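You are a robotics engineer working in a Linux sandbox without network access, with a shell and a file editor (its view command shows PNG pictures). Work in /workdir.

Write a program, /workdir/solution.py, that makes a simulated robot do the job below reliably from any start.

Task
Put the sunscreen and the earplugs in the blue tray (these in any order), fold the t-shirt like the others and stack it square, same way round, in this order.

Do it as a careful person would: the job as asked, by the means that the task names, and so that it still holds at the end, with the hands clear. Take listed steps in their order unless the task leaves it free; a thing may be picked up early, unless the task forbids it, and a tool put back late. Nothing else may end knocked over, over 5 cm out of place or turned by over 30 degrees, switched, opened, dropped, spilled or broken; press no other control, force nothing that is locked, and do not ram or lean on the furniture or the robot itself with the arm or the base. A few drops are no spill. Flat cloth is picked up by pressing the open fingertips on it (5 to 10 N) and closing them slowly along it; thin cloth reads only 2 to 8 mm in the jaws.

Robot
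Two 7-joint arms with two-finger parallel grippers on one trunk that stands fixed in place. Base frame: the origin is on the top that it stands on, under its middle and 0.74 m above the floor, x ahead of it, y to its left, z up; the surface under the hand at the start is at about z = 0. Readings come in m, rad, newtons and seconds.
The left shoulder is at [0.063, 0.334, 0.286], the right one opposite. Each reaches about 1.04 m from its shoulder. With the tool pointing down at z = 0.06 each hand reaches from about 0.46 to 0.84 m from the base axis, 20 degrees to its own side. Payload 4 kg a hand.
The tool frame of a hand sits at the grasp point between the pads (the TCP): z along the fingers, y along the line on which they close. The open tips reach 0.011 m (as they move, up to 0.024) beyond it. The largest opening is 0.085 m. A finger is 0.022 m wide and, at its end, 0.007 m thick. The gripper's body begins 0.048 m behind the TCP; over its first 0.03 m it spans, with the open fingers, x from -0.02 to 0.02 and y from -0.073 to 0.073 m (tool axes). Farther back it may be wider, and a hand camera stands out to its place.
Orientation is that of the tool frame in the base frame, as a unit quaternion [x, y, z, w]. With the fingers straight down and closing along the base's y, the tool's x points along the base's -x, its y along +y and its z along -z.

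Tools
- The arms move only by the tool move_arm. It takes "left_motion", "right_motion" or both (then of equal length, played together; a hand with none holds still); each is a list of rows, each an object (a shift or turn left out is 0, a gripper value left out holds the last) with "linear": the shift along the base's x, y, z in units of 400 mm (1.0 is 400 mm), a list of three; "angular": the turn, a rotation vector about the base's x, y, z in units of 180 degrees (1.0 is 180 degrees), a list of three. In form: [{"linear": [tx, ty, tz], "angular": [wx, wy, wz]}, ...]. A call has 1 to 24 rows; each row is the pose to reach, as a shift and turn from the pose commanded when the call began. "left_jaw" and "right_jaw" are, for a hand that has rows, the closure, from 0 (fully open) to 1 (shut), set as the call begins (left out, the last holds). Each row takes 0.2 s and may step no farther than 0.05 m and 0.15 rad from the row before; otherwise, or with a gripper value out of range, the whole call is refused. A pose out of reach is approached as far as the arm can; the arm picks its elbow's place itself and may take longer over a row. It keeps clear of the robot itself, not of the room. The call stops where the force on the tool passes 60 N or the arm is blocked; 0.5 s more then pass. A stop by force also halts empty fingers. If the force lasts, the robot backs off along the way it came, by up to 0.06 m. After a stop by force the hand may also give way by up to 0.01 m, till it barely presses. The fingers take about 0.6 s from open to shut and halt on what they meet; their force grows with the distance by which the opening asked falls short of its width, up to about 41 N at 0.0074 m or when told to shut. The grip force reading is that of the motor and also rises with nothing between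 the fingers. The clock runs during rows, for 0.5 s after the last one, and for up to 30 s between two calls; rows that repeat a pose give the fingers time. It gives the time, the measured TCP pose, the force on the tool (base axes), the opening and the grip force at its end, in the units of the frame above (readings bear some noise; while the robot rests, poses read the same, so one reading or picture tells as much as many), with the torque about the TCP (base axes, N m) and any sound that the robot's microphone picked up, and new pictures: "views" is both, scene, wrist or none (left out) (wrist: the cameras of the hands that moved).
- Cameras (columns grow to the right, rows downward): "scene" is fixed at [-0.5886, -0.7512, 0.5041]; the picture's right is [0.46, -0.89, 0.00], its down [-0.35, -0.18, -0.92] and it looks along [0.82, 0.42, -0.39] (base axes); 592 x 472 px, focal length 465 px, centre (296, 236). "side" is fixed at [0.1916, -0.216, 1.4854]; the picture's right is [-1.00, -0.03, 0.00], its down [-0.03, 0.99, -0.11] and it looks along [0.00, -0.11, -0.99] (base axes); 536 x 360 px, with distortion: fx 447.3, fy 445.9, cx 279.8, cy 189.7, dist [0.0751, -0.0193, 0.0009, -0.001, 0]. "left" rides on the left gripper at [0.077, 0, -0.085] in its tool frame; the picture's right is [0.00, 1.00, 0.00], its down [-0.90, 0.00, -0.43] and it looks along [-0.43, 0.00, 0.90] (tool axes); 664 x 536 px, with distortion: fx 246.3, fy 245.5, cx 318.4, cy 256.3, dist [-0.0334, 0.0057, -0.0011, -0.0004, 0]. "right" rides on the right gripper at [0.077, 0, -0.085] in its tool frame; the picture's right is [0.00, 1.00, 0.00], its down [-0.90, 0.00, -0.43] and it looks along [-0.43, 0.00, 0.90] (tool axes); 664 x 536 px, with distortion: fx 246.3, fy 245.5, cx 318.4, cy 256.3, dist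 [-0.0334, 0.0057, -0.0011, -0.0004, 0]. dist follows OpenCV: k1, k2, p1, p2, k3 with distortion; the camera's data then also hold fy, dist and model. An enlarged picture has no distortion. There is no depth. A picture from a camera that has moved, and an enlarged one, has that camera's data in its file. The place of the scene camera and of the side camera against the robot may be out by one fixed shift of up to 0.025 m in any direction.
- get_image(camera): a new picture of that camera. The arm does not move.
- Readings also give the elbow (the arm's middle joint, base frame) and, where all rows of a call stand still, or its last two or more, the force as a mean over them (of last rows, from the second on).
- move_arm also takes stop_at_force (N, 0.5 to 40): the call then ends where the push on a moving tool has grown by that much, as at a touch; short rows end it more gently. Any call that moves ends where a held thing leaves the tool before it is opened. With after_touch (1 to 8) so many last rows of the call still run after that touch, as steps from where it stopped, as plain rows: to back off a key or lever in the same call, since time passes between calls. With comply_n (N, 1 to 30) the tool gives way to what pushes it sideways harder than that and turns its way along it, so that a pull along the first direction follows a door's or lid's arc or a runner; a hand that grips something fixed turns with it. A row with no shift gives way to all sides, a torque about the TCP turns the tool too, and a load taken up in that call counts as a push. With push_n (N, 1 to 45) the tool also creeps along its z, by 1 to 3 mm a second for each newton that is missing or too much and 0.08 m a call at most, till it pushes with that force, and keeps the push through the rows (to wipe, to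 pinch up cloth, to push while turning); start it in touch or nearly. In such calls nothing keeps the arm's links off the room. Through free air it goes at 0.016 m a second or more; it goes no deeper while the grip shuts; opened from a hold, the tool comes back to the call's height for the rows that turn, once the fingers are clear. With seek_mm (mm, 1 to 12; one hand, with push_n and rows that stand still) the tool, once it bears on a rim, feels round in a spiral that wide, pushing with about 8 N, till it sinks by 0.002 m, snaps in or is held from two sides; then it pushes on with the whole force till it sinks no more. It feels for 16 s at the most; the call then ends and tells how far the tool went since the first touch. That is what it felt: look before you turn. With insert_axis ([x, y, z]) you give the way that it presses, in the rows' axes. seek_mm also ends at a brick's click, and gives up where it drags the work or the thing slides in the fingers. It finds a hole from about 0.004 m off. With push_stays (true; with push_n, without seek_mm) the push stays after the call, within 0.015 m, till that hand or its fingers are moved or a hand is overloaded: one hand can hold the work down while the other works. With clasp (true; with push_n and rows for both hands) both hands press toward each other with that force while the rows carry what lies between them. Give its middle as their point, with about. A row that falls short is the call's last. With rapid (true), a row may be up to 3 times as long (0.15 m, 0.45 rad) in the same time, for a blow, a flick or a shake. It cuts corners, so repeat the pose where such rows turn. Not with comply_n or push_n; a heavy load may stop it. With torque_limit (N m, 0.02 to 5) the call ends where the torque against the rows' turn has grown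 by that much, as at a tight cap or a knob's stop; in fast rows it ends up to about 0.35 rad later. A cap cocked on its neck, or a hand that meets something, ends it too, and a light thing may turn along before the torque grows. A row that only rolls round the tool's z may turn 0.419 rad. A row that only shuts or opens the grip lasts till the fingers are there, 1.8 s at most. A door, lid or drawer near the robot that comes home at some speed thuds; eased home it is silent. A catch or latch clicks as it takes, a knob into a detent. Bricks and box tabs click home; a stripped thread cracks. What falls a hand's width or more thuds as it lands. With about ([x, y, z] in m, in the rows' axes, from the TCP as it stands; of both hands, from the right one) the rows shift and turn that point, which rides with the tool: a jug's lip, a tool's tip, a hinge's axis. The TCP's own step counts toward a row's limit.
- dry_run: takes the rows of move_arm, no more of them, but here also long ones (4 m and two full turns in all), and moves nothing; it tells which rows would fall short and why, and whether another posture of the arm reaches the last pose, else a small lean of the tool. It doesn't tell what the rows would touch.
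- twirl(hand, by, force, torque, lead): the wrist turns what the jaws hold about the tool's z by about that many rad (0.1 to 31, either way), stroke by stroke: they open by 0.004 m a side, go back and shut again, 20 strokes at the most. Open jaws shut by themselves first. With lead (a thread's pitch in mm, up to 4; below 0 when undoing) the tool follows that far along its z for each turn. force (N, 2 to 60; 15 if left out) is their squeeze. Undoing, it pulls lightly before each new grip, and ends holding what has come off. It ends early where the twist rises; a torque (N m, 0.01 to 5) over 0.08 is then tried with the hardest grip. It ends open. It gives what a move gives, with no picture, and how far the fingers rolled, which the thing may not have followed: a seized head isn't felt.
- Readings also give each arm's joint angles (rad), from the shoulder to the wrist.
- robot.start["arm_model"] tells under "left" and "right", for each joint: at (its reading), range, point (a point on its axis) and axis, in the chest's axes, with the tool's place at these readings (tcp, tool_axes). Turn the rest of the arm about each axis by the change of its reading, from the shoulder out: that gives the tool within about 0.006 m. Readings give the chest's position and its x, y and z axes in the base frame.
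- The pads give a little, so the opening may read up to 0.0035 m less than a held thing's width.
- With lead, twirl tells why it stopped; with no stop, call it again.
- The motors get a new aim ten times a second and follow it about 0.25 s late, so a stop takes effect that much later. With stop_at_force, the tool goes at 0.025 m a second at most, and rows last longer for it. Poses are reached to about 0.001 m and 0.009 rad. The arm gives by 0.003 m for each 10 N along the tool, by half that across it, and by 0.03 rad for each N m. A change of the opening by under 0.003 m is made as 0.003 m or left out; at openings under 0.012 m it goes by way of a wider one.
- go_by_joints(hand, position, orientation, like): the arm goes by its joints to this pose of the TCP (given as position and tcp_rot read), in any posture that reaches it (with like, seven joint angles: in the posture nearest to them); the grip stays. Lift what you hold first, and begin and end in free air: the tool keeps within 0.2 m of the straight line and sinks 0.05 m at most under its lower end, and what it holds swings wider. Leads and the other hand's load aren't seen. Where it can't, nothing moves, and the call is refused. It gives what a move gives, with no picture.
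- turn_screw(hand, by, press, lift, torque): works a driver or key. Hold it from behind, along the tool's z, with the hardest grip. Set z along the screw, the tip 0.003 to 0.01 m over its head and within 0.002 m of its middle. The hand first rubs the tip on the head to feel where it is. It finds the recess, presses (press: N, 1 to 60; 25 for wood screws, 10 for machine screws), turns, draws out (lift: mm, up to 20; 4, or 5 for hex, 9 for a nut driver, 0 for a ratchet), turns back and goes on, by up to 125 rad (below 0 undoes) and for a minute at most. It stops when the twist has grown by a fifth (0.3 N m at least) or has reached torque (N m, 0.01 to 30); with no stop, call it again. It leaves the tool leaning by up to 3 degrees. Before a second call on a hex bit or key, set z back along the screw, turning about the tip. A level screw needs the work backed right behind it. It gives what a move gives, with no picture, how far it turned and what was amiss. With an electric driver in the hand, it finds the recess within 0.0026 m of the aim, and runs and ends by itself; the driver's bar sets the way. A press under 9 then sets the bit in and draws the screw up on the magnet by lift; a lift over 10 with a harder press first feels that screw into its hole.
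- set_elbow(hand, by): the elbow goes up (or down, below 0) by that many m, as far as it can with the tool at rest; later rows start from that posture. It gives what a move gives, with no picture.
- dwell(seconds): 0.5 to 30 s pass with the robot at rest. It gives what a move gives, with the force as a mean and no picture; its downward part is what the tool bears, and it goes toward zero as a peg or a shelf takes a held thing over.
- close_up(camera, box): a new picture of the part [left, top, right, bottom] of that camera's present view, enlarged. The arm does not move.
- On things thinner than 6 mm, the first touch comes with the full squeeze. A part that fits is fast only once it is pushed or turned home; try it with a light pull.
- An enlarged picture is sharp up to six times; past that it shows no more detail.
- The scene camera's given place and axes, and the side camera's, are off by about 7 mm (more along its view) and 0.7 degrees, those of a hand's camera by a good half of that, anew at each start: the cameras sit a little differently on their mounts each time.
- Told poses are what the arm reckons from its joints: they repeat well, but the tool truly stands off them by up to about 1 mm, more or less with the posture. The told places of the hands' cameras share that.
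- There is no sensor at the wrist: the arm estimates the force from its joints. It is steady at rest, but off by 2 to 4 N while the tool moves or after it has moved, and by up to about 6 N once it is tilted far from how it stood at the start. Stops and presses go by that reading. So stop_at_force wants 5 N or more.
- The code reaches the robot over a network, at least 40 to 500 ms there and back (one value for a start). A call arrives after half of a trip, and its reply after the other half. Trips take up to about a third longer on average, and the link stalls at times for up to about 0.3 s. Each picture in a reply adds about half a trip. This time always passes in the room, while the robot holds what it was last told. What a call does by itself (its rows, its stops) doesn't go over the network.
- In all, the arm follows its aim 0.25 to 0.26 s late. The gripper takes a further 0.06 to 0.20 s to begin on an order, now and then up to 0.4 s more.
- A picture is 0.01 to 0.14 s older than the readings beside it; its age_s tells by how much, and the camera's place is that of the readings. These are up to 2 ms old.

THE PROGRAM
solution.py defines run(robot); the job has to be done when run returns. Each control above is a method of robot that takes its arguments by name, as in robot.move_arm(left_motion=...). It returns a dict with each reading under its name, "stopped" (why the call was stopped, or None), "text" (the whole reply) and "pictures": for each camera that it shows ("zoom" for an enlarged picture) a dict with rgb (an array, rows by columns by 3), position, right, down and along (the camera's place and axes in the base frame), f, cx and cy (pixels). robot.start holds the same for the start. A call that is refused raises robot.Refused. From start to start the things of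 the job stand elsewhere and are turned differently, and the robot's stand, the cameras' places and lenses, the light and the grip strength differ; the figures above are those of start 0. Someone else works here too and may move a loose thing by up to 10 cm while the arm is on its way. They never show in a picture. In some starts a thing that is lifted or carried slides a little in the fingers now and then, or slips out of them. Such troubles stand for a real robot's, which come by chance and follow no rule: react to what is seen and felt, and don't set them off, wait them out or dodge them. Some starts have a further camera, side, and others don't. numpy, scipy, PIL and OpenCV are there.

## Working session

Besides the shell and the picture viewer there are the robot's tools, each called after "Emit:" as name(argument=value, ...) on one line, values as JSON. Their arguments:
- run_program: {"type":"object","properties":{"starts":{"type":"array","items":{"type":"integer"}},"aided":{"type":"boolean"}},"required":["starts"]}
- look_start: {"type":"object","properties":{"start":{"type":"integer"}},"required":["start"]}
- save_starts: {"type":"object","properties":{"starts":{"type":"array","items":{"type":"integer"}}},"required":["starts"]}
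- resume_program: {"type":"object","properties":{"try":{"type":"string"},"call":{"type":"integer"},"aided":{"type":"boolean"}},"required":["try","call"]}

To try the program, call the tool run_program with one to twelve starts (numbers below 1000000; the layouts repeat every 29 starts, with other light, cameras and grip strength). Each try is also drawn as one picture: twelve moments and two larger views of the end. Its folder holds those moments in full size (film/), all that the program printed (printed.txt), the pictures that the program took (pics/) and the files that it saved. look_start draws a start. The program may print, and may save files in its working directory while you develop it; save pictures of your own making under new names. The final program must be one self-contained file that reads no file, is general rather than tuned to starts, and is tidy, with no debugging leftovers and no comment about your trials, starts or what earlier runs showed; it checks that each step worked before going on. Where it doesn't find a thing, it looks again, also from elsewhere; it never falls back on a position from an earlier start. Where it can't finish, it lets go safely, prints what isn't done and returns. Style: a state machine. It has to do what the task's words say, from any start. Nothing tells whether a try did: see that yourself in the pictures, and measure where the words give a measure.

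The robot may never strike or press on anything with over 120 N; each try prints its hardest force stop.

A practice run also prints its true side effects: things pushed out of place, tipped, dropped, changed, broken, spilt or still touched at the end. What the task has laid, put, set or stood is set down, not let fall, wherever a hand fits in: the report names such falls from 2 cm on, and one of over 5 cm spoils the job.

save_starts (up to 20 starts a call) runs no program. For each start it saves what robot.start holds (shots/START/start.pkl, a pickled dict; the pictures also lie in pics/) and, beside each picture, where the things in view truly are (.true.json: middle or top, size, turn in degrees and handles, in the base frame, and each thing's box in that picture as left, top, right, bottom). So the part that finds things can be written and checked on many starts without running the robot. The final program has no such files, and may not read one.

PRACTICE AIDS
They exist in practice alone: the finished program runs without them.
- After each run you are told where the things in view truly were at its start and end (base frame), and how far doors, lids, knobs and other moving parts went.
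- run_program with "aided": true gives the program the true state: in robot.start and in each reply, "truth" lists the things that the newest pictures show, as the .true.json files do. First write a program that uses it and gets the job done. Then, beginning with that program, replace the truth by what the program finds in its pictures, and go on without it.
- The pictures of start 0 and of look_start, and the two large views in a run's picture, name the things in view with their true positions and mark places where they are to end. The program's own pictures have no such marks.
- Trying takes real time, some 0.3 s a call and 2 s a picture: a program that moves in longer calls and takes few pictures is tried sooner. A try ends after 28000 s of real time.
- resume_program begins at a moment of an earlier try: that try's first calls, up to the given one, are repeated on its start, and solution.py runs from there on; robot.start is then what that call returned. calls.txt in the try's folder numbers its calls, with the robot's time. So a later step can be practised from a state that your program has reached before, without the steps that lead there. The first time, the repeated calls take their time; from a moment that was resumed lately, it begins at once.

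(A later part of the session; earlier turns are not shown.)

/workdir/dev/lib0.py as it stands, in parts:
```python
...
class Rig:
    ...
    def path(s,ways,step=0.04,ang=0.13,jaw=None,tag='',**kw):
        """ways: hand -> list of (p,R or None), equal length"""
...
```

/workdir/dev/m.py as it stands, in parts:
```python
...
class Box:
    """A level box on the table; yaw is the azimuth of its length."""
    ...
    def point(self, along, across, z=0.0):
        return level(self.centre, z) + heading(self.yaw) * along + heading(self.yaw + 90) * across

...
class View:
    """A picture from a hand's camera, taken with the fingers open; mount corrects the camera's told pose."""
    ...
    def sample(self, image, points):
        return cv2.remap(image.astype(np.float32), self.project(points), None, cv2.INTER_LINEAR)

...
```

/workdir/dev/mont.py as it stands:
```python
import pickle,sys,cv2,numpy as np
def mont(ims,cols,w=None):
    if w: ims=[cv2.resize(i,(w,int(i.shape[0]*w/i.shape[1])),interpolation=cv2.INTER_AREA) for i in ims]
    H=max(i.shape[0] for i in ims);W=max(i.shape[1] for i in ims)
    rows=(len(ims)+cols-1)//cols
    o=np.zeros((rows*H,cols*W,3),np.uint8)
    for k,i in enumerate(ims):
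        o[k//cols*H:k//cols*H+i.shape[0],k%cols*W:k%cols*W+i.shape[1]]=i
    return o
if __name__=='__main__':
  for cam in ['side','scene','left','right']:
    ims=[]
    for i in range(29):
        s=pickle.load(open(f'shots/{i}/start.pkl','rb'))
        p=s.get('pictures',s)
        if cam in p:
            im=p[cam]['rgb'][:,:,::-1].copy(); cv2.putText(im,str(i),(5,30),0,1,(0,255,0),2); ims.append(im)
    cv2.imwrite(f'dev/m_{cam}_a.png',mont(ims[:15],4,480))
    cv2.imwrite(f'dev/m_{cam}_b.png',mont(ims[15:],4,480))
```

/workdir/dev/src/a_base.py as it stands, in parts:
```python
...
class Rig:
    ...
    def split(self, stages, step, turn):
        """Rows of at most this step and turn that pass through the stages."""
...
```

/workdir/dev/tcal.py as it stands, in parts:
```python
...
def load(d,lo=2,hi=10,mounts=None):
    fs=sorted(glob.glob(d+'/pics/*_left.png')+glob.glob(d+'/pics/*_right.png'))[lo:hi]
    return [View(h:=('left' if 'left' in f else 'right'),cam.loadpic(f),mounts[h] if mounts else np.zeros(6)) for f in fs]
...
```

Emit:
run_program(starts=[0,7,8,16,17,26,6,10,18,19,20,23], aided=true)

```text
start 0: the program ran to its end; ended at 213 s after 94 calls; force stops 0; side effects: none; picture: runs/019_start0/film.png
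truly, at the start (base frame, m): sunscreen middle [0.085, -0.174, 0.056], turned 50.0 degrees; blue tray top [0.44, -0.73, 0.004], turned 90.0 degrees; earplugs middle [0.081, -0.612, 0.023], turned 139.0 degrees; orange t-shirt middle [0.414, -0.278, 0.011], its own corners (two of the hem, then the upper outer ends) [[0.64, -0.563, 0.002], [0.62, -0.086, 0.001], [0.301, 0.089, 0.009], [0.329, -0.6, 0.001]], the middle of its top edge [0.217, -0.243, 0.002], 65% lying open; blue tray middle [0.44, -0.73, 0.02], turned 90.0 degrees; folded orange t-shirt middle [0.365, 0.308, 0.029], turned 92.0 degrees
truly, at the end (base frame, m): sunscreen middle [0.085, -0.174, 0.056], turned 50.0 degrees; blue tray top [0.44, -0.73, 0.004], turned 90.0 degrees; earplugs middle [0.081, -0.612, 0.023], turned 139.0 degrees; orange t-shirt middle [0.38, 0.31, 0.053], its own corners (two of the hem, then the upper outer ends) [[0.269, 0.272, 0.05], [0.262, 0.363, 0.044], [0.272, 0.304, 0.048], [0.271, 0.281, 0.07]], the middle of its top edge [0.199, 0.295, 0.041], 30% lying open; folded orange t-shirt middle [0.366, 0.308, 0.029], turned 92.0 degrees; folded orange t-shirt middle [0.371, 0.314, 0.01], turned 90.0 degrees
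variant 0 wall 07:26:17
{'items': 0, 'ns': 0.012, 'nh': 0.012, 'span': 0.15, 'nl': 12, 'curl': 16, 'tag': '0.15 12 16'}
pinch left 7.0 3.6
pinch right 5.8 3.2
held [4.0, 3.6]
strip [0.693 0.262]
pinch left 9.2 7.6
pinch right 8.9 7.2
held [8.3, 7.6]
stack (array([-0.002, -0.002]), np.float64(1.0)) [0.36  0.288 0.064]
Not done: the sunscreen is not in the tray; the earplugs is not in the tray.

start 7: the program ran to its end; ended at 188 s after 93 calls; force stops 0; side effects: none; picture: runs/019_start7/film.png
truly, at the start (base frame, m): sunscreen middle [0.125, -0.085, 0.056], turned 172.0 degrees; blue tray top [0.44, -0.68, 0.004], turned 90.0 degrees; earplugs middle [0.07, -0.534, 0.023], turned 156.0 degrees; orange t-shirt middle [0.417, -0.202, 0.011], its own corners (two of the hem, then the upper outer ends) [[0.656, -0.477, 0.002], [0.614, -0.001, 0.002], [0.288, 0.16, 0.009], [0.347, -0.528, 0.001]], the middle of its top edge [0.218, -0.176, 0.002], 66% lying open; folded orange t-shirt middle [0.377, 0.365, 0.029], turned 100.0 degrees
truly, at the end (base frame, m): sunscreen middle [0.125, -0.085, 0.056], turned 172.0 degrees; blue tray top [0.44, -0.68, 0.004], turned 90.0 degrees; earplugs middle [0.07, -0.534, 0.023], turned 156.0 degrees; orange t-shirt middle [0.401, 0.372, 0.054], its own corners (two of the hem, then the upper outer ends) [[0.291, 0.301, 0.046], [0.295, 0.387, 0.044], [0.284, 0.377, 0.067], [0.34, 0.349, 0.063]], the middle of its top edge [0.224, 0.333, 0.041], 29% lying open; folded orange t-shirt middle [0.379, 0.366, 0.029], turned 100.0 degrees; folded orange t-shirt middle [0.382, 0.372, 0.01], turned 97.0 degrees
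variant 3 wall 07:27:05
{'items': 0, 'ns': 0.012, 'nh': 0.012, 'span': 0.168, 'nl': 12, 'curl': 30, 'tag': '0.168 12 30'}
pinch left 6.0 3.6
pinch right 5.8 6.0
held [3.6, 3.6]
strip [0.692 0.27 ]
pinch left 8.5 6.4
pinch right 8.0 8.0
held [6.0, 8.4]
stack (array([0.004, 0.002]), np.float64(1.5)) [0.347 0.294 0.064]
Not done: the sunscreen is not in the tray; the earplugs is not in the tray.

start 8: the program ran to its end; ended at 196 s after 95 calls; force stops 0; side effects: none; picture: runs/019_start8/film.png
truly, at the start (base frame, m): sunscreen middle [0.04, -0.235, 0.056], turned -150.0 degrees; blue tray top [0.39, -0.68, 0.004], turned 90.0 degrees; earplugs middle [0.057, -0.75, 0.023], turned -5.0 degrees; orange t-shirt middle [0.367, -0.202, 0.011], its own corners (two of the hem, then the upper outer ends) [[0.606, -0.476, 0.002], [0.564, 0.0, 0.002], [0.237, 0.16, 0.009], [0.297, -0.528, 0.001]], the middle of its top edge [0.168, -0.176, 0.002], 66% lying open; blue tray middle [0.39, -0.68, 0.02], turned 90.0 degrees
truly, at the end (base frame, m): sunscreen middle [0.04, -0.235, 0.056], turned -150.0 degrees; blue tray top [0.39, -0.68, 0.004], turned 90.0 degrees; earplugs middle [0.057, -0.75, 0.023], turned -5.0 degrees; orange t-shirt middle [0.41, 0.385, 0.054], its own corners (two of the hem, then the upper outer ends) [[0.286, 0.35, 0.046], [0.296, 0.424, 0.049], [0.299, 0.415, 0.06], [0.306, 0.388, 0.07]], the middle of its top edge [0.237, 0.386, 0.041], 28% lying open; folded orange t-shirt middle [0.394, 0.384, 0.029], turned 87.0 degrees; folded orange t-shirt middle [0.399, 0.389, 0.01], turned 84.0 degrees
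variant 2 wall 07:26:31
{'items': 0, 'ns': 0.012, 'nh': 0.012, 'span': 0.15, 'nl': 12, 'curl': 30, 'tag': '0.15 12 30'}
pinch left 6.0 4.8
pinch right 6.2 5.5
held [4.8, 4.1]
strip [0.691 0.276]
pinch left 9.3 7.9
pinch right 10.3 6.7
held [6.7, 6.7]
stack (array([-0.002, -0.002]), np.float64(0.0)) [0.352 0.282 0.064]
Not done: the sunscreen is not in the tray; the earplugs is not in the tray.

start 16: the program ran to its end; ended at 193 s after 95 calls; force stops 0; side effects: none; picture: runs/019_start16/film.png
truly, at the start (base frame, m): sunscreen middle [0.126, -0.22, 0.056], turned -130.0 degrees; blue tray top [0.44, -0.73, 0.004], turned 90.0 degrees; earplugs middle [0.128, -0.658, 0.023], turned 103.0 degrees; orange t-shirt middle [0.412, -0.274, 0.011], its own corners (two of the hem, then the upper outer ends) [[0.642, -0.556, 0.002], [0.615, -0.079, 0.002], [0.293, 0.092, 0.009], [0.332, -0.597, 0.001]], the middle of its top edge [0.214, -0.242, 0.002], 65% lying open; padlock middle [0.08, -0.47, 0.008], turned -93.0 degrees; folded orange t-shirt middle [0.357, 0.296, 0.029], turned 93.0 degrees
truly, at the end (base frame, m): sunscreen middle [0.126, -0.22, 0.056], turned -130.0 degrees; blue tray top [0.44, -0.73, 0.004], turned 90.0 degrees; earplugs middle [0.128, -0.658, 0.023], turned 103.0 degrees; orange t-shirt middle [0.369, 0.299, 0.054], its own corners (two of the hem, then the upper outer ends) [[0.268, 0.247, 0.051], [0.244, 0.351, 0.044], [0.265, 0.296, 0.043], [0.269, 0.298, 0.059]], the middle of its top edge [0.188, 0.276, 0.046], 29% lying open; folded orange t-shirt middle [0.359, 0.296, 0.029], turned 93.0 degrees; folded orange t-shirt middle [0.363, 0.302, 0.01], turned 90.0 degrees
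variant 4 wall 07:27:34
{'items': 0, 'ns': 0.012, 'nh': 0.012, 'span': 0.15, 'nl': 12, 'curl': 30, 'tag': '0.15 12 30'}
pinch left 7.2 3.2
pinch right 5.5 7.2
held [3.2, 4.3]
strip [0.682 0.266]
pinch left 8.5 7.2
pinch right 8.3 7.2
held [7.2, 7.2]
stack (array([-0.01 ,  0.004]), np.float64(2.5)) [0.349 0.286 0.066]
Not done: the sunscreen is not in the tray; the earplugs is not in the tray.

start 17: the program ran to its end; ended at 182 s after 94 calls; force stops 0; side effects: none; picture: runs/019_start17/film.png
truly, at the start (base frame, m): sunscreen middle [0.064, -0.125, 0.056], turned -117.0 degrees; blue tray top [0.44, -0.73, 0.004], turned 90.0 degrees; earplugs middle [0.107, -0.612, 0.023], turned -123.0 degrees; orange t-shirt middle [0.407, -0.26, 0.011], its own corners (two of the hem, then the upper outer ends) [[0.634, -0.545, 0.002], [0.614, -0.068, 0.001], [0.294, 0.107, 0.009], [0.323, -0.582, 0.001]], the middle of its top edge [0.211, -0.226, 0.002], 65% lying open; padlock middle [0.08, -0.47, 0.008], turned -93.0 degrees; folded orange t-shirt middle [0.449, 0.322, 0.029], turned 87.0 degrees
truly, at the end (base frame, m): sunscreen middle [0.064, -0.125, 0.056], turned -117.0 degrees; blue tray top [0.44, -0.73, 0.004], turned 90.0 degrees; earplugs middle [0.107, -0.612, 0.023], turned -123.0 degrees; orange t-shirt middle [0.469, 0.33, 0.054], its own corners (two of the hem, then the upper outer ends) [[0.357, 0.276, 0.043], [0.376, 0.382, 0.044], [0.355, 0.352, 0.043], [0.368, 0.327, 0.051]], the middle of its top edge [0.284, 0.325, 0.041], 30% lying open; folded orange t-shirt middle [0.45, 0.322, 0.029], turned 87.0 degrees; folded orange t-shirt middle [0.455, 0.327, 0.01], turned 85.0 degrees
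variant 1 wall 07:26:26
{'items': 0, 'ns': 0.012, 'nh': 0.012, 'span': 0.168, 'nl': 12, 'curl': 16, 'tag': '0.168 12 16'}
pinch left 6.0 3.7
pinch right 5.6 3.7
held [3.7, 3.7]
strip [0.69  0.274]
pinch left 8.0 6.4
pinch right 8.7 7.1
held [7.1, 7.1]
stack (array([-0.004,  0.004]), np.float64(1.0)) [0.346 0.29  0.066]
Not done: the sunscreen is not in the tray; the earplugs is not in the tray.

start 26: the program ran to its end; ended at 222 s after 93 calls; force stops 0; side effects: none; picture: runs/019_start26/film.png
truly, at the start (base frame, m): sunscreen middle [0.118, -0.224, 0.056], turned -114.0 degrees; blue tray top [0.44, -0.68, 0.004], turned 90.0 degrees; earplugs middle [0.074, -0.638, 0.023], turned -88.0 degrees; orange t-shirt middle [0.417, -0.229, 0.011], its own corners (two of the hem, then the upper outer ends) [[0.654, -0.505, 0.002], [0.616, -0.029, 0.001], [0.29, 0.134, 0.009], [0.344, -0.554, 0.001]], the middle of its top edge [0.219, -0.201, 0.002], 66% lying open; blue tray middle [0.44, -0.68, 0.02], turned 90.0 degrees; padlock middle [0.08, -0.42, 0.008], turned -93.0 degrees
truly, at the end (base frame, m): sunscreen middle [0.118, -0.224, 0.056], turned -114.0 degrees; blue tray top [0.44, -0.68, 0.004], turned 90.0 degrees; earplugs middle [0.074, -0.638, 0.023], turned -88.0 degrees; orange t-shirt middle [0.376, 0.38, 0.053], its own corners (two of the hem, then the upper outer ends) [[0.238, 0.337, 0.044], [0.287, 0.447, 0.049], [0.276, 0.409, 0.041], [0.275, 0.385, 0.049]], the middle of its top edge [0.193, 0.417, 0.049], 29% lying open; folded orange t-shirt middle [0.362, 0.383, 0.029], turned 76.0 degrees; folded orange t-shirt middle [0.367, 0.388, 0.01], turned 74.0 degrees
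variant 5 wall 07:27:52
{'items': 0, 'ns': 0.012, 'nh': 0.012, 'span': 0.168, 'nl': 12, 'curl': 30, 'tag': '0.168 12 30'}
pinch left 6.2 5.1
pinch right 5.0 4.0
held [3.6, 4.4]
strip [0.693 0.262]
pinch left 8.9 7.2
pinch right 8.7 6.5
held [6.5, 6.1]
stack (array([-0.008,  0.004]), np.float64(3.0)) [0.357 0.288 0.064]
Not done: the sunscreen is not in the tray; the earplugs is not in the tray.

start 6: the program ran to its end; ended at 265 s after 106 calls; force stops 0; side effects: none; picture: runs/019_start6/film.png
truly, at the start (base frame, m): sunscreen middle [0.088, 0.222, 0.056], turned -18.0 degrees; blue tray top [0.44, -0.43, 0.004], turned 90.0 degrees; earplugs middle [0.112, -0.066, 0.023], turned 114.0 degrees; orange t-shirt middle [0.441, 0.028, 0.011], its own corners (two of the hem, then the upper outer ends) [[0.672, -0.252, 0.002], [0.643, 0.225, 0.001], [0.321, 0.394, 0.009], [0.362, -0.295, 0.001]], the middle of its top edge [0.243, 0.06, 0.002], 65% lying open; blue tray middle [0.44, -0.43, 0.02], turned 90.0 degrees
truly, at the end (base frame, m): sunscreen middle [0.088, 0.222, 0.056], turned -18.0 degrees; blue tray top [0.44, -0.43, 0.004], turned 90.0 degrees; earplugs middle [0.112, -0.066, 0.023], turned 114.0 degrees; orange t-shirt middle [0.393, 0.621, 0.054], its own corners (two of the hem, then the upper outer ends) [[0.263, 0.587, 0.05], [0.27, 0.675, 0.043], [0.289, 0.585, 0.058], [0.294, 0.632, 0.053]], the middle of its top edge [0.212, 0.613, 0.041], 28% lying open; folded orange t-shirt middle [0.38, 0.614, 0.029], turned 93.0 degrees; folded orange t-shirt middle [0.386, 0.615, 0.01], turned 91.0 degrees; blue tray middle [0.44, -0.43, 0.02], turned 90.0 degrees
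variant 2 wall 07:26:30
{'items': 0, 'ns': 0.012, 'nh': 0.012, 'span': 0.15, 'nl': 0, 'curl': 32, 'tag': '0.15 0 32'}
pinch right 7.5 4.5
pinch left 5.0 4.5
held [4.8, 4.5]
strip [0.698 0.26 ]
pushed [ 0.002 -0.006  0.   ] 1.5
pinch right 10.6 7.2
pinch left 8.2 7.2
held [7.5, 7.2]
stack (array([0.004, 0.008]), np.float64(-0.5)) [0.346 0.283 0.066]
pushed [ 0.008 -0.004  0.   ] -1.5
Not done: the sunscreen is not in the tray; the earplugs is not in the tray.

start 10: the program ran to its end; ended at 261 s after 106 calls; force stops 0; side effects: none; picture: runs/019_start10/film.png
truly, at the start (base frame, m): sunscreen middle [0.027, 0.188, 0.056], turned 127.0 degrees; blue tray top [0.44, -0.33, 0.004], turned 90.0 degrees; earplugs middle [0.173, -0.218, 0.023], turned 42.0 degrees; orange t-shirt middle [0.396, 0.137, 0.011], its own corners (two of the hem, then the upper outer ends) [[0.625, -0.146, 0.002], [0.601, 0.331, 0.001], [0.281, 0.504, 0.009], [0.314, -0.185, 0.001]], the middle of its top edge [0.199, 0.171, 0.002], 65% lying open; blue tray middle [0.44, -0.33, 0.02], turned 90.0 degrees
truly, at the end (base frame, m): sunscreen middle [0.027, 0.188, 0.056], turned 127.0 degrees; blue tray top [0.44, -0.33, 0.004], turned 90.0 degrees; earplugs middle [0.173, -0.218, 0.023], turned 42.0 degrees; orange t-shirt middle [0.481, 0.708, 0.054], its own corners (two of the hem, then the upper outer ends) [[0.368, 0.641, 0.042], [0.367, 0.775, 0.052], [0.39, 0.69, 0.04], [0.37, 0.677, 0.062]], the middle of its top edge [0.292, 0.695, 0.041], 30% lying open; folded orange t-shirt middle [0.469, 0.701, 0.029], turned 93.0 degrees; folded orange t-shirt middle [0.471, 0.699, 0.01], turned 91.0 degrees; blue tray middle [0.44, -0.33, 0.02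], turned 90.0 degrees
variant 1 wall 07:26:30
{'items': 0, 'ns': 0.012, 'nh': 0.012, 'span': 0.168, 'nl': 0, 'curl': 22, 'tag': '0.168 0 22'}
pinch right 6.9 4.3
pinch left 5.7 4.1
held [4.3, 4.3]
strip [0.694 0.268]
pushed [ 0.012 -0.004  0.   ] 2.0
pinch right 8.2 7.1
pinch left 8.7 7.1
held [6.9, 6.0]
stack (array([-0.004,  0.006]), np.float64(1.5)) [0.345 0.281 0.068]
pushed [-0.006 -0.002  0.   ] -2.5
Not done: the sunscreen is not in the tray; the earplugs is not in the tray.

start 18: the program ran to its end; ended at 237 s after 107 calls; force stops 0; side effects: none; picture: runs/019_start18/film.png
truly, at the start (base frame, m): sunscreen middle [0.153, 0.155, 0.056], turned 80.0 degrees; blue tray top [0.44, -0.33, 0.004], turned 90.0 degrees; earplugs middle [0.081, 0.061, 0.023], turned -14.0 degrees; orange t-shirt middle [0.404, 0.13, 0.011], its own corners (two of the hem, then the upper outer ends) [[0.638, -0.149, 0.002], [0.606, 0.328, 0.001], [0.282, 0.495, 0.009], [0.328, -0.194, 0.001]], the middle of its top edge [0.207, 0.16, 0.002], 65% lying open; blue tray middle [0.44, -0.33, 0.02], turned 90.0 degrees
truly, at the end (base frame, m): sunscreen middle [0.153, 0.155, 0.056], turned 80.0 degrees; blue tray top [0.44, -0.33, 0.004], turned 90.0 degrees; earplugs middle [0.081, 0.061, 0.023], turned -14.0 degrees; orange t-shirt middle [0.424, 0.712, 0.054], its own corners (two of the hem, then the upper outer ends) [[0.289, 0.658, 0.044], [0.314, 0.769, 0.044], [0.323, 0.708, 0.041], [0.324, 0.738, 0.059]], the middle of its top edge [0.244, 0.762, 0.041], 29% lying open; folded orange t-shirt middle [0.407, 0.709, 0.029], turned 81.0 degrees; blue tray middle [0.44, -0.33, 0.02], turned 90.0 degrees; folded orange t-shirt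 middle [0.41, 0.709, 0.01], turned 80.0 degrees
variant 0 wall 07:26:04
{'items': 0, 'ns': 0.012, 'nh': 0.012, 'span': 0.15, 'nl': 0, 'curl': 22, 'tag': '0.15 0 22'}
pinch right 8.4 6.4
pinch left 5.0 4.0
held [4.4, 3.6]
strip [0.695 0.264]
pushed [ 0.002 -0.004  0.   ] 2.5
pinch right 9.4 7.6
pinch left 8.0 7.2
held [6.8, 7.6]
stack (array([0.004, 0.012]), np.float64(0.0)) [0.351 0.277 0.066]
pushed [ 0.002 -0.002  0.   ] -0.5
Not done: the sunscreen is not in the tray; the earplugs is not in the tray.

start 19: the program ran to its end; ended at 297 s after 121 calls; force stops 0; side effects: none; picture: runs/019_start19/film.png
truly, at the start (base frame, m): sunscreen middle [0.114, 0.041, 0.056], turned 114.0 degrees; blue tray top [0.44, -0.43, 0.004], turned 90.0 degrees; earplugs middle [-0.006, -0.23, 0.023], turned -112.0 degrees; orange t-shirt middle [0.413, 0.034, 0.011], its own corners (two of the hem, then the upper outer ends) [[0.65, -0.242, 0.002], [0.612, 0.234, 0.001], [0.286, 0.397, 0.009], [0.34, -0.291, 0.001]], the middle of its top edge [0.215, 0.062, 0.002], 65% lying open; blue tray middle [0.44, -0.43, 0.02], turned 90.0 degrees
truly, at the end (base frame, m): sunscreen middle [0.114, 0.041, 0.056], turned 114.0 degrees; blue tray top [0.44, -0.43, 0.004], turned 90.0 degrees; earplugs middle [-0.006, -0.23, 0.023], turned -112.0 degrees; orange t-shirt middle [0.458, 0.602, 0.054], its own corners (two of the hem, then the upper outer ends) [[0.32, 0.531, 0.043], [0.349, 0.648, 0.045], [0.366, 0.599, 0.046], [0.351, 0.569, 0.052]], the middle of its top edge [0.28, 0.633, 0.041], 29% lying open; folded orange t-shirt middle [0.439, 0.598, 0.029], turned 86.0 degrees; folded orange t-shirt middle [0.444, 0.598, 0.01], turned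 85.0 degrees; blue tray middle [0.44, -0.43, 0.02], turned 90.0 degrees
variant 5 wall 07:28:38
{'items': 0, 'ns': 0.012, 'nh': 0.012, 'span': 0.168, 'nl': -4, 'curl': 34, 'tag': '0.168 -4 34'}
pinch right 6.5 4.2
pinch left 5.8 4.6
held [4.6, 3.4]
strip [0.697 0.262]
pushed [ 0.008 -0.004  0.   ] 3.0
pinch right 9.2 6.8
pinch left 8.0 7.2
held [6.8, 6.1]
stack (array([0.007, 0.022]), np.float64(-1.5)) [0.352 0.278 0.068]
pushed [-0.    -0.002  0.   ] 0.0
Not done: the sunscreen is not in the tray; the earplugs is not in the tray.

start 20: the program ran to its end; ended at 239 s after 105 calls; force stops 0; side effects: none; picture: runs/019_start20/film.png
truly, at the start (base frame, m): sunscreen middle [0.04, 0.106, 0.056], turned 115.0 degrees; blue tray top [0.44, -0.33, 0.004], turned 90.0 degrees; earplugs middle [0.01, -0.218, 0.023], turned -114.0 degrees; orange t-shirt middle [0.415, 0.121, 0.011], its own corners (two of the hem, then the upper outer ends) [[0.664, -0.144, 0.002], [0.604, 0.329, 0.001], [0.272, 0.478, 0.009], [0.357, -0.207, 0.001]], the middle of its top edge [0.216, 0.139, 0.002], 66% lying open; blue tray middle [0.44, -0.33, 0.02], turned 90.0 degrees
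truly, at the end (base frame, m): sunscreen middle [0.04, 0.106, 0.056], turned 115.0 degrees; blue tray top [0.44, -0.33, 0.004], turned 90.0 degrees; earplugs middle [0.01, -0.218, 0.023], turned -114.0 degrees; orange t-shirt middle [0.391, 0.731, 0.054], its own corners (two of the hem, then the upper outer ends) [[0.27, 0.665, 0.041], [0.289, 0.784, 0.047], [0.304, 0.742, 0.047], [0.281, 0.744, 0.055]], the middle of its top edge [0.202, 0.743, 0.041], 29% lying open; folded orange t-shirt middle [0.378, 0.725, 0.029], turned 88.0 degrees; blue tray middle [0.44, -0.33, 0.02], turned 90.0 degrees
variant 3 wall 07:27:40
{'items': 0, 'ns': 0.012, 'nh': 0.012, 'span': 0.168, 'nl': 0, 'curl': 32, 'tag': '0.168 0 32'}
pinch right 6.0 5.3
pinch left 5.7 4.6
held [4.9, 3.4]
strip [0.691 0.26 ]
pushed [ 0.002 -0.002  0.   ] 1.5
pinch right 8.0 6.1
pinch left 8.0 8.0
held [7.6, 6.1]
stack (array([-0.006,  0.01 ]), np.float64(0.5)) [0.35  0.28  0.066]
pushed [ 0.002 -0.002  0.   ] 0.0
Not done: the sunscreen is not in the tray; the earplugs is not in the tray.

start 23: the program ran to its end; ended at 233 s after 105 calls; force stops 0; side effects: none; picture: runs/019_start23/film.png
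truly, at the start (base frame, m): sunscreen middle [0.008, 0.213, 0.056], turned 94.0 degrees; blue tray top [0.44, -0.33, 0.004], turned 90.0 degrees; earplugs middle [0.233, -0.234, 0.023], turned 128.0 degrees; orange t-shirt middle [0.434, 0.14, 0.011], its own corners (two of the hem, then the upper outer ends) [[0.662, -0.144, 0.002], [0.64, 0.333, 0.001], [0.32, 0.507, 0.009], [0.351, -0.182, 0.001]], the middle of its top edge [0.238, 0.174, 0.002], 65% lying open; blue tray middle [0.44, -0.33, 0.02], turned 90.0 degrees
truly, at the end (base frame, m): sunscreen middle [0.008, 0.213, 0.056], turned 94.0 degrees; blue tray top [0.44, -0.33, 0.004], turned 90.0 degrees; earplugs middle [0.233, -0.234, 0.023], turned 128.0 degrees; orange t-shirt middle [0.429, 0.717, 0.055], its own corners (two of the hem, then the upper outer ends) [[0.315, 0.616, 0.043], [0.329, 0.742, 0.042], [0.315, 0.687, 0.053], [0.319, 0.686, 0.067]], the middle of its top edge [0.239, 0.7, 0.042], 29% lying open; folded orange t-shirt middle [0.416, 0.712, 0.029], turned 97.0 degrees; blue tray middle [0.44, -0.33, 0.02], turned 90.0 degrees; folded orange t-shirt middle [0.419, 0.711, 0.01], turned 96.0 degrees
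variant 4 wall 07:27:57
{'items': 0, 'ns': 0.012, 'nh': 0.012, 'span': 0.15, 'nl': 0, 'curl': 34, 'tag': '0.15 0 34'}
pinch right 6.0 5.1
pinch left 5.0 4.5
held [4.8, 4.8]
strip [0.692 0.262]
pushed [ 0.006 -0.006  0.   ] 2.0
pinch right 8.0 6.7
pinch left 8.0 6.1
held [6.1, 7.2]
stack (array([-0.004,  0.01 ]), np.float64(0.0)) [0.348 0.272 0.068]
pushed [ 0.008 -0.003  0.   ] -5.0
Not done: the sunscreen is not in the tray; the earplugs is not in the tray.
```

```bash
cd /workdir/dev && python tz.py 019 && python st.py 019 4 0.0011
```

```text
019
A 0.15 0 22      s18   shL  146 z 51 shR -118 z 47 | fold  127 -123 x 177 159 | neck -167   26 | top 82 open 0.29 r7.6 l7.2
A 0.15 0 32      s6    shL  155 z 43 shR -135 z 40 | fold  123 -128 x 182 151 | neck -168    8 | top 82 open 0.28 r7.2 l7.2
A 0.15 0 34      s23   shL  150 z 40 shR -131 z 37 | fold  121 -124 x 180 161 | neck -176    9 | top 82 open 0.28 r6.7 l6.1
A 0.168 -4 34    s19   shL  151 z 42 shR -141 z 46 | fold  141 -120 x 170 163 | neck -159   24 | top 83 open 0.28 r6.8 l7.2
A 0.168 0 22     s10   shL  148 z 46 shR -142 z 43 | fold  123 -122 x 176 159 | neck -175    1 | top 80 open 0.30 r7.1 l7.1
A 0.168 0 32     s20   shL  153 z 49 shR -136 z 40 | fold  134 -128 x 172 164 | neck -176   11 | top 81 open 0.29 r6.1 l8.0
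B 0.15 12 16     s0    shL  131 z 53 shR -141 z 50 | fold  134 -132 x 178 170 | neck -167   -7 | top 80 open 0.30 l7.6 r7.2
B 0.15 12 30     s16   shL  147 z 40 shR -147 z 48 | fold  133 -124 x 172 171 | neck -172  -11 | top 80 open 0.29 l7.2 r7.2
B 0.15 12 30     s8    shL  142 z 43 shR -145 z 49 | fold  135 -129 x 169 164 | neck -157   -6 | top 84 open 0.28 l7.9 r6.7
B 0.168 12 16    s17   shL  154 z 56 shR -144 z 41 | fold  151 -123 x 168 178 | neck -166   -6 | top 82 open 0.30 l6.4 r7.1
B 0.168 12 30    s26   shL  144 z 42 shR -146 z 47 | fold  132 -120 x 168 172 | neck -172   -8 | top 84 open 0.29 l7.2 r6.5
B 0.168 12 30    s7    shL  152 z 55 shR -136 z 48 | fold  137 -124 x 170 184 | neck -158   -6 | top 84 open 0.29 l6.4 r8.0
```

View /workdir/dev/o.png

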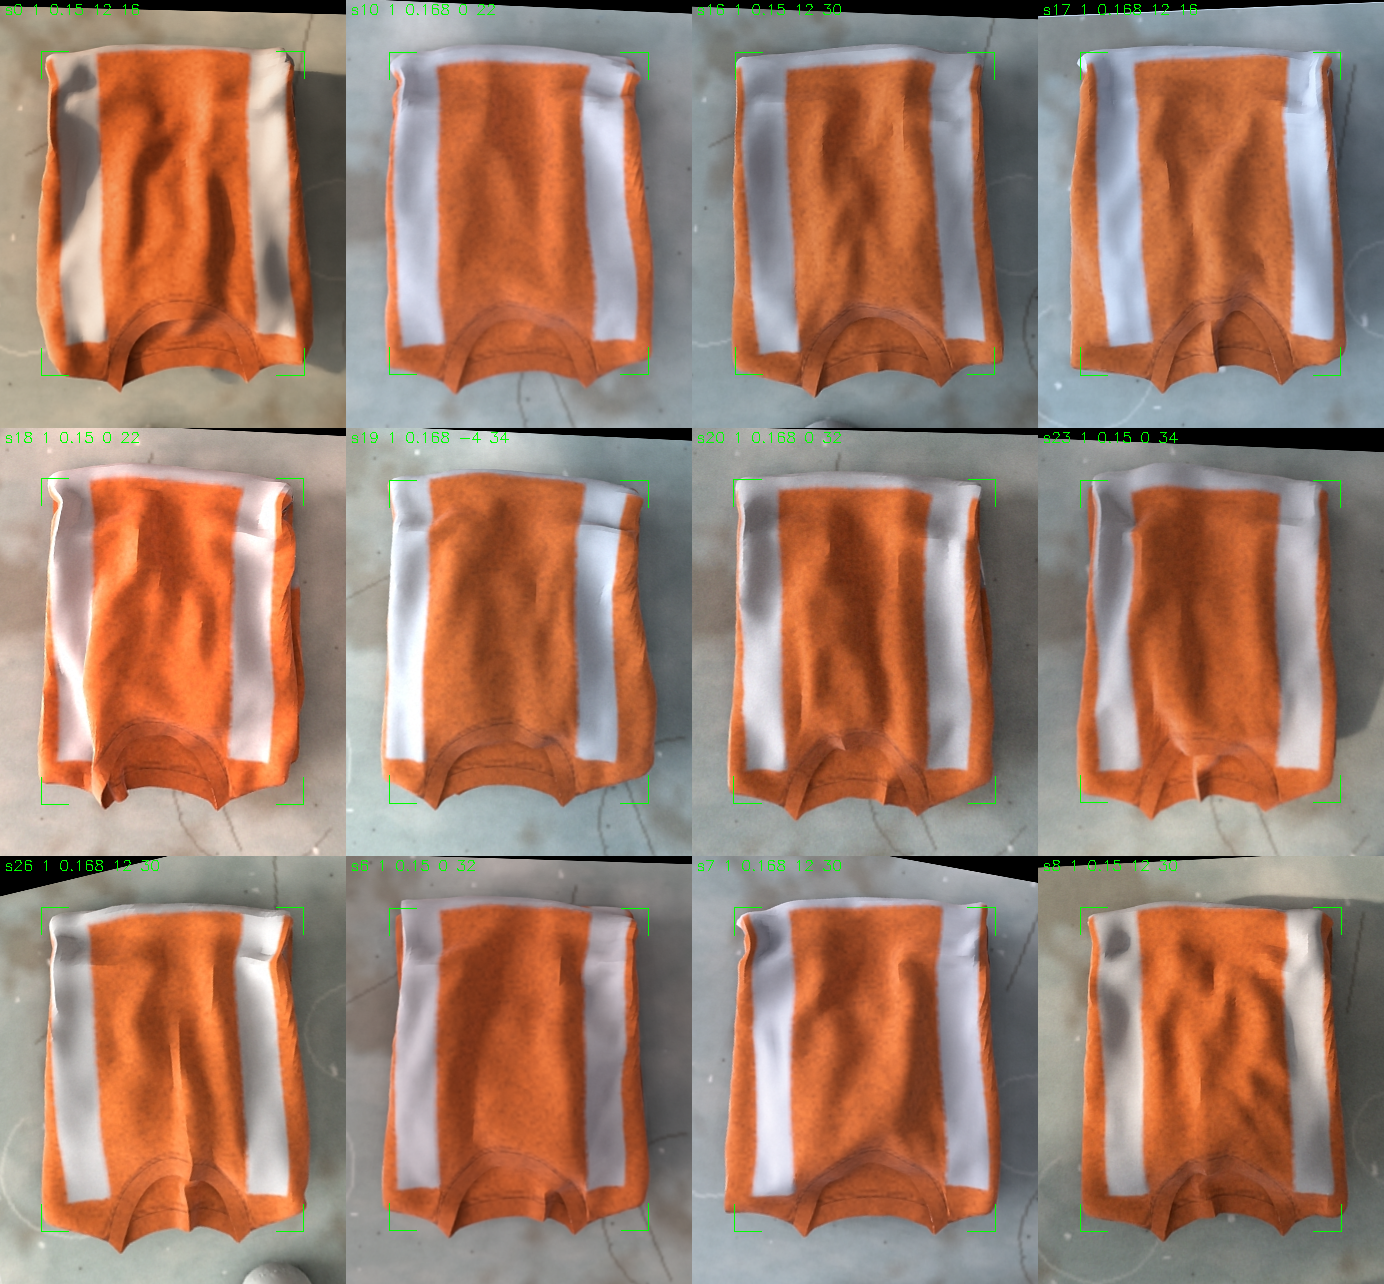

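```bash
cd /workdir/dev && python - <<'E'
import pickle,cv2,re,numpy as np
from mont import mont
ims=[]
for s in (10,18,17,26):
    D=pickle.load(open(f'/workdir/runs/019_start{s}/hang.pkl','rb'))
    for h in ('left','right'):
        im=D[h]['rgb'][:400,100:540,::-1].copy(); im=cv2.resize(im,None,fx=0.78,fy=0.78,interpolation=cv2.INTER_AREA)
        cv2.putText(im,f'{s} {h}',(4,14),0,0.5,(0,255,0),1); ims.append(im)
cv2.imwrite('o.png',mont(ims,4))
for s in (0,7,8,16,17,26,6,10,18,19,20,23):
    D=pickle.load(open(f'/workdir/runs/019_start{s}/hang.pkl','rb')); c,y=D['pile'][:2]; a=np.radians(y); R=np.array([[np.cos(a),-np.sin(a)],[np.sin(a),np.cos(a)]])
    log=open(f'/workdir/runs/019_start{s}/log.txt').read(); part=log[log.rindex('STATE stack'):log.index('STATE check_stack')]
    L=[l for l in part.split('\n') if l.startswith('[')]
    held=[l for l in L if len(re.findall(r' o[\d]\.\d',l))==2]; l=held[-1]
    P=[np.array(eval(x)) for x in re.findall(r'\| . (\[[^\]]*\])',l)]
    print(s,[np.round(np.r_[(p[:2]-c[:2])@R,p[2]]*1000).astype(int).tolist() for p in P],re.findall(r'F\[[^\]]*\]',l),'short',sum('out of reach' in x for x in held), [re.sub(r'.*g\d+ ','',x)[:110] for x in held if 'out of reach' in x][:1])
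E
```

```text
0 [[160, 88, 72], [162, -89, 74]] ['F[-8.7, -1.5, 15.6]', 'F[-2.3, -1.0, 5.9]'] short 0 []
7 [[160, 103, 72], [160, -100, 73]] ['F[-7.7, -2.1, 17.5]', 'F[-3.9, 1.5, 7.4]'] short 0 []
8 [[158, 93, 72], [157, -89, 73]] ['F[-9.4, -4.0, 16.8]', 'F[-3.5, 6.5, 7.0]'] short 0 []
16 [[157, 91, 72], [159, -90, 75]] ['F[-7.6, -2.6, 19.6]', 'F[-4.9, 3.1, 9.4]'] short 0 []
17 [[161, 97, 73], [159, -96, 76]] ['F[-7.9, -1.3, 15.9]', 'F[-5.3, 3.1, 10.8]'] short 0 []
26 [[159, 103, 71], [157, -101, 75]] ['F[-11.2, 2.8, 18.1]', 'F[-6.8, 0.9, 10.8]'] short 0 []
6 [[161, 92, 74], [154, -92, 72]] ['F[-2.8, -1.7, 7.5]', 'F[-3.7, 0.3, 7.4]'] short 0 []
10 [[160, 99, 73], [154, -101, 72]] ['F[-5.3, -0.7, 8.6]', 'F[-4.7, 0.7, 10.0]'] short 0 []
18 [[164, 91, 73], [159, -92, 74]] ['F[-2.9, 0.9, 9.3]', 'F[-3.2, 1.3, 9.2]'] short 0 []
19 [[161, 103, 74], [156, -103, 73]] ['F[-2.8, -1.9, 9.5]', 'F[-6.8, 3.8, 6.2]'] short 0 []
20 [[162, 102, 72], [155, -100, 73]] ['F[-4.7, -3.1, 12.2]', 'F[-6.7, 2.4, 7.7]'] short 0 []
23 [[162, 92, 74], [155, -92, 72]] ['F[-4.9, -2.1, 12.7]', 'F[-1.6, 0.3, 4.9]'] short 0 []
```

View /workdir/dev/o.png

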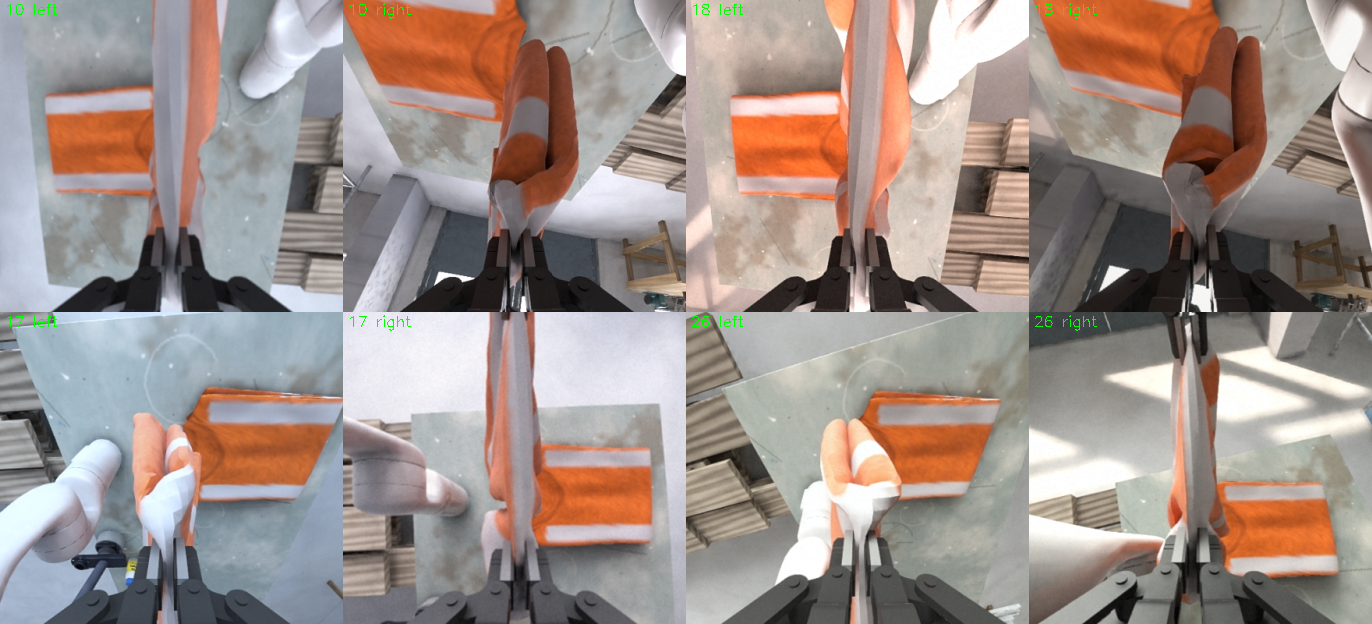

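```bash
cd /workdir/dev && cat > tq.py <<'E'
import sys,glob,pickle,re,os; sys.path.insert(0,'/workdir/dev')
import m; from m import *
# per stack: chest width between the stripes and its middle, outline from above, mean height
def meas(f):
    D=pickle.load(open(f,'rb')); v=View('left',D['pic'],D['mount']); p=Box(*D['pile'])
    b=np.arange(-0.19,0.19,0.001); ch=[];ou=[]
    for x in (-0.11,-0.04,0.04,0.11):
        P=p.point(np.arange(x-0.01,x+0.011,0.005)[:,None,None],b[None,:,None],0.062)
        o=v.sample(v.masks['orange'],P).mean(0)>0.5
        o2=np.convolve(o,np.ones(9),'same')>1.5; i=j=190
        while i>0 and o2[i]: i-=1
        while j<379 and o2[j]: j+=1
        ch.append((j-i-7,(i+j)/2-190))
    T=D['truth']; z=np.nan
    if T:
        T=T.get('things',T) if isinstance(T,dict) else T; z=[t for t in T if t['name']=='orange t-shirt'][0]['centre'][2]
    return np.array(ch),z,D
if __name__=='__main__':
  for run in sys.argv[1:]:
    rows=[]
    for f in sorted(glob.glob(f'/workdir/runs/{run}_*/stack1.pkl')):
        ch,z,D=meas(f); t=open(f.rsplit('/',1)[0]+'/printed.txt').read(); sp=re.findall(r"'tag': '([^']*)'",t); w=re.findall(r'stack .*\[[\d.]+ +([\d.]+)',t)
        rows.append(f"{'B' if D['pile'][0][1]<0.45 else 'A'} {sp[0] if sp else '':18s} s{f.split('/')[-2][9:]:4s} chest "+' '.join('%3d'%c for c in ch[:,0])+f' mean {ch[:,0].mean():.0f} mid '+' '.join('%3d'%c for c in ch[:,1])+f' z {z*1000:.0f} w {w[0] if w else ""}')
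    print(run); print('\n'.join(sorted(rows)))
E
python tq.py 017 018 019
```

```text
017
A 0.02 0 0.048       s10   chest 152 154 149 150 mean 151 mid   1   5   9  10 z 52 w 0.299
A 0.02 0 0.06        s18   chest 159 160 155 153 mean 157 mid   3   6   9  13 z 53 w 0.282
A 0.02 0.007 0.06    s23   chest 146 147 148 152 mean 148 mid   2   5   7   8 z 52 w 0.284
A 0.032 0 0.048      s19   chest 156 153 153 156 mean 154 mid  31  30  29  26 z 51 w 0.29
A 0.032 0 0.06       s6    chest 161 158 158 158 mean 159 mid  35  33  30  27 z 51 w 0.299
A 0.032 0.007 0.06   s20   chest 159 161 157 156 mean 158 mid  31  29  26  23 z 52 w 0.278
B 0.02 0 0.048       s0    chest 147 149 151 154 mean 150 mid  -5   0   2   2 z 52 w 0.29
B 0.02 0 0.06        s16   chest 151 153 153 155 mean 153 mid   9  11  15  16 z 53 w 0.264
B 0.02 0.007 0.06    s8    chest 161 156 151 154 mean 156 mid  11  14  20  21 z 52 w 0.292
B 0.032 0 0.048      s26   chest 161 159 157 157 mean 158 mid  24  24  23  21 z 52 w 0.294
B 0.032 0 0.06       s7    chest 159 160 156 156 mean 158 mid   7   9  10  12 z 52 w 0.287
B 0.032 0.007 0.06   s17   chest 158 156 154 156 mean 156 mid   7  10  12  13 z 52 w 0.271
018
A 0.015 0.15         s23   chest 153 160 151 151 mean 154 mid   1   2   5   6 z 53 w 0.287
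A 0.015 0.162        s18   chest 161 164 158 155 mean 160 mid  10  10  11  12 z 53 w 0.3
A 0.015 0.175        s6    chest 161 159 155 151 mean 156 mid   0   4   6   7 z 52 w 0.302
A 0.025 0.15         s20   chest 160 163 157 158 mean 160 mid  20  20  19  14 z 53 w 0.282
A 0.025 0.162        s10   chest 159 164 155 152 mean 158 mid  -2   2   5   7 z 53 w 0.303
A 0.025 0.175        s19   chest 158 160 159 154 mean 158 mid   4   6   8  10 z 52 w 0.303
B 0.015 0.15         s16   chest 160 165 159 156 mean 160 mid -20 -13  -5   1 z 53 w 0.292
B 0.015 0.162        s0    chest 165 165 163 158 mean 163 mid -26 -19 -10  -3 z 50 w 0.303
B 0.015 0.175        s17   chest 158 160 155 156 mean 157 mid  -6  -3  -2   2 z 50 w 0.312
B 0.025 0.15         s8    chest 163 163 159 157 mean 160 mid -22 -15  -7   1 z 51 w 0.306
B 0.025 0.162        s7    chest 161 162 159 158 mean 160 mid -11  -7  -5  -2 z 50 w 0.323
B 0.025 0.175        s26   chest 163 164 157 154 mean 160 mid  -6  -3  -1   1 z 52 w 0.318
019
A 0.15 0 22          s18   chest 143 156 146 150 mean 149 mid  12  15   9  10 z 54 w 0.277
A 0.15 0 32          s6    chest 156 157 156 152 mean 155 mid   6   9   9   8 z 54 w 0.283
A 0.15 0 34          s23   chest 145 156 153 153 mean 152 mid   3   5   9   7 z 55 w 0.272
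A 0.168 -4 34        s19   chest 159 163 154 155 mean 158 mid  20  20  18  18 z 54 w 0.278
A 0.168 0 22         s10   chest 159 161 154 149 mean 156 mid   1   5   8   9 z 54 w 0.281
A 0.168 0 32         s20   chest 151 154 149 156 mean 152 mid   9  11  13  13 z 54 w 0.28
B 0.15 12 16         s0    chest 161 162 157 158 mean 160 mid  -8  -3  -2   0 z 53 w 0.288
B 0.15 12 30         s16   chest 154 152 152 152 mean 152 mid  -5  -1   4   7 z 54 w 0.286
B 0.15 12 30         s8    chest 157 157 152 151 mean 154 mid  -9  -6  -2  -1 z 54 w 0.282
B 0.168 12 16        s17   chest 147 158 153 152 mean 152 mid -10  -6  -2   0 z 54 w 0.29
B 0.168 12 30        s26   chest 147 153 152 152 mean 151 mid  -4   2   7  11 z 53 w 0.288
B 0.168 12 30        s7    chest 160 162 154 150 mean 156 mid  -5  -2   0   0 z 54 w 0.294
```

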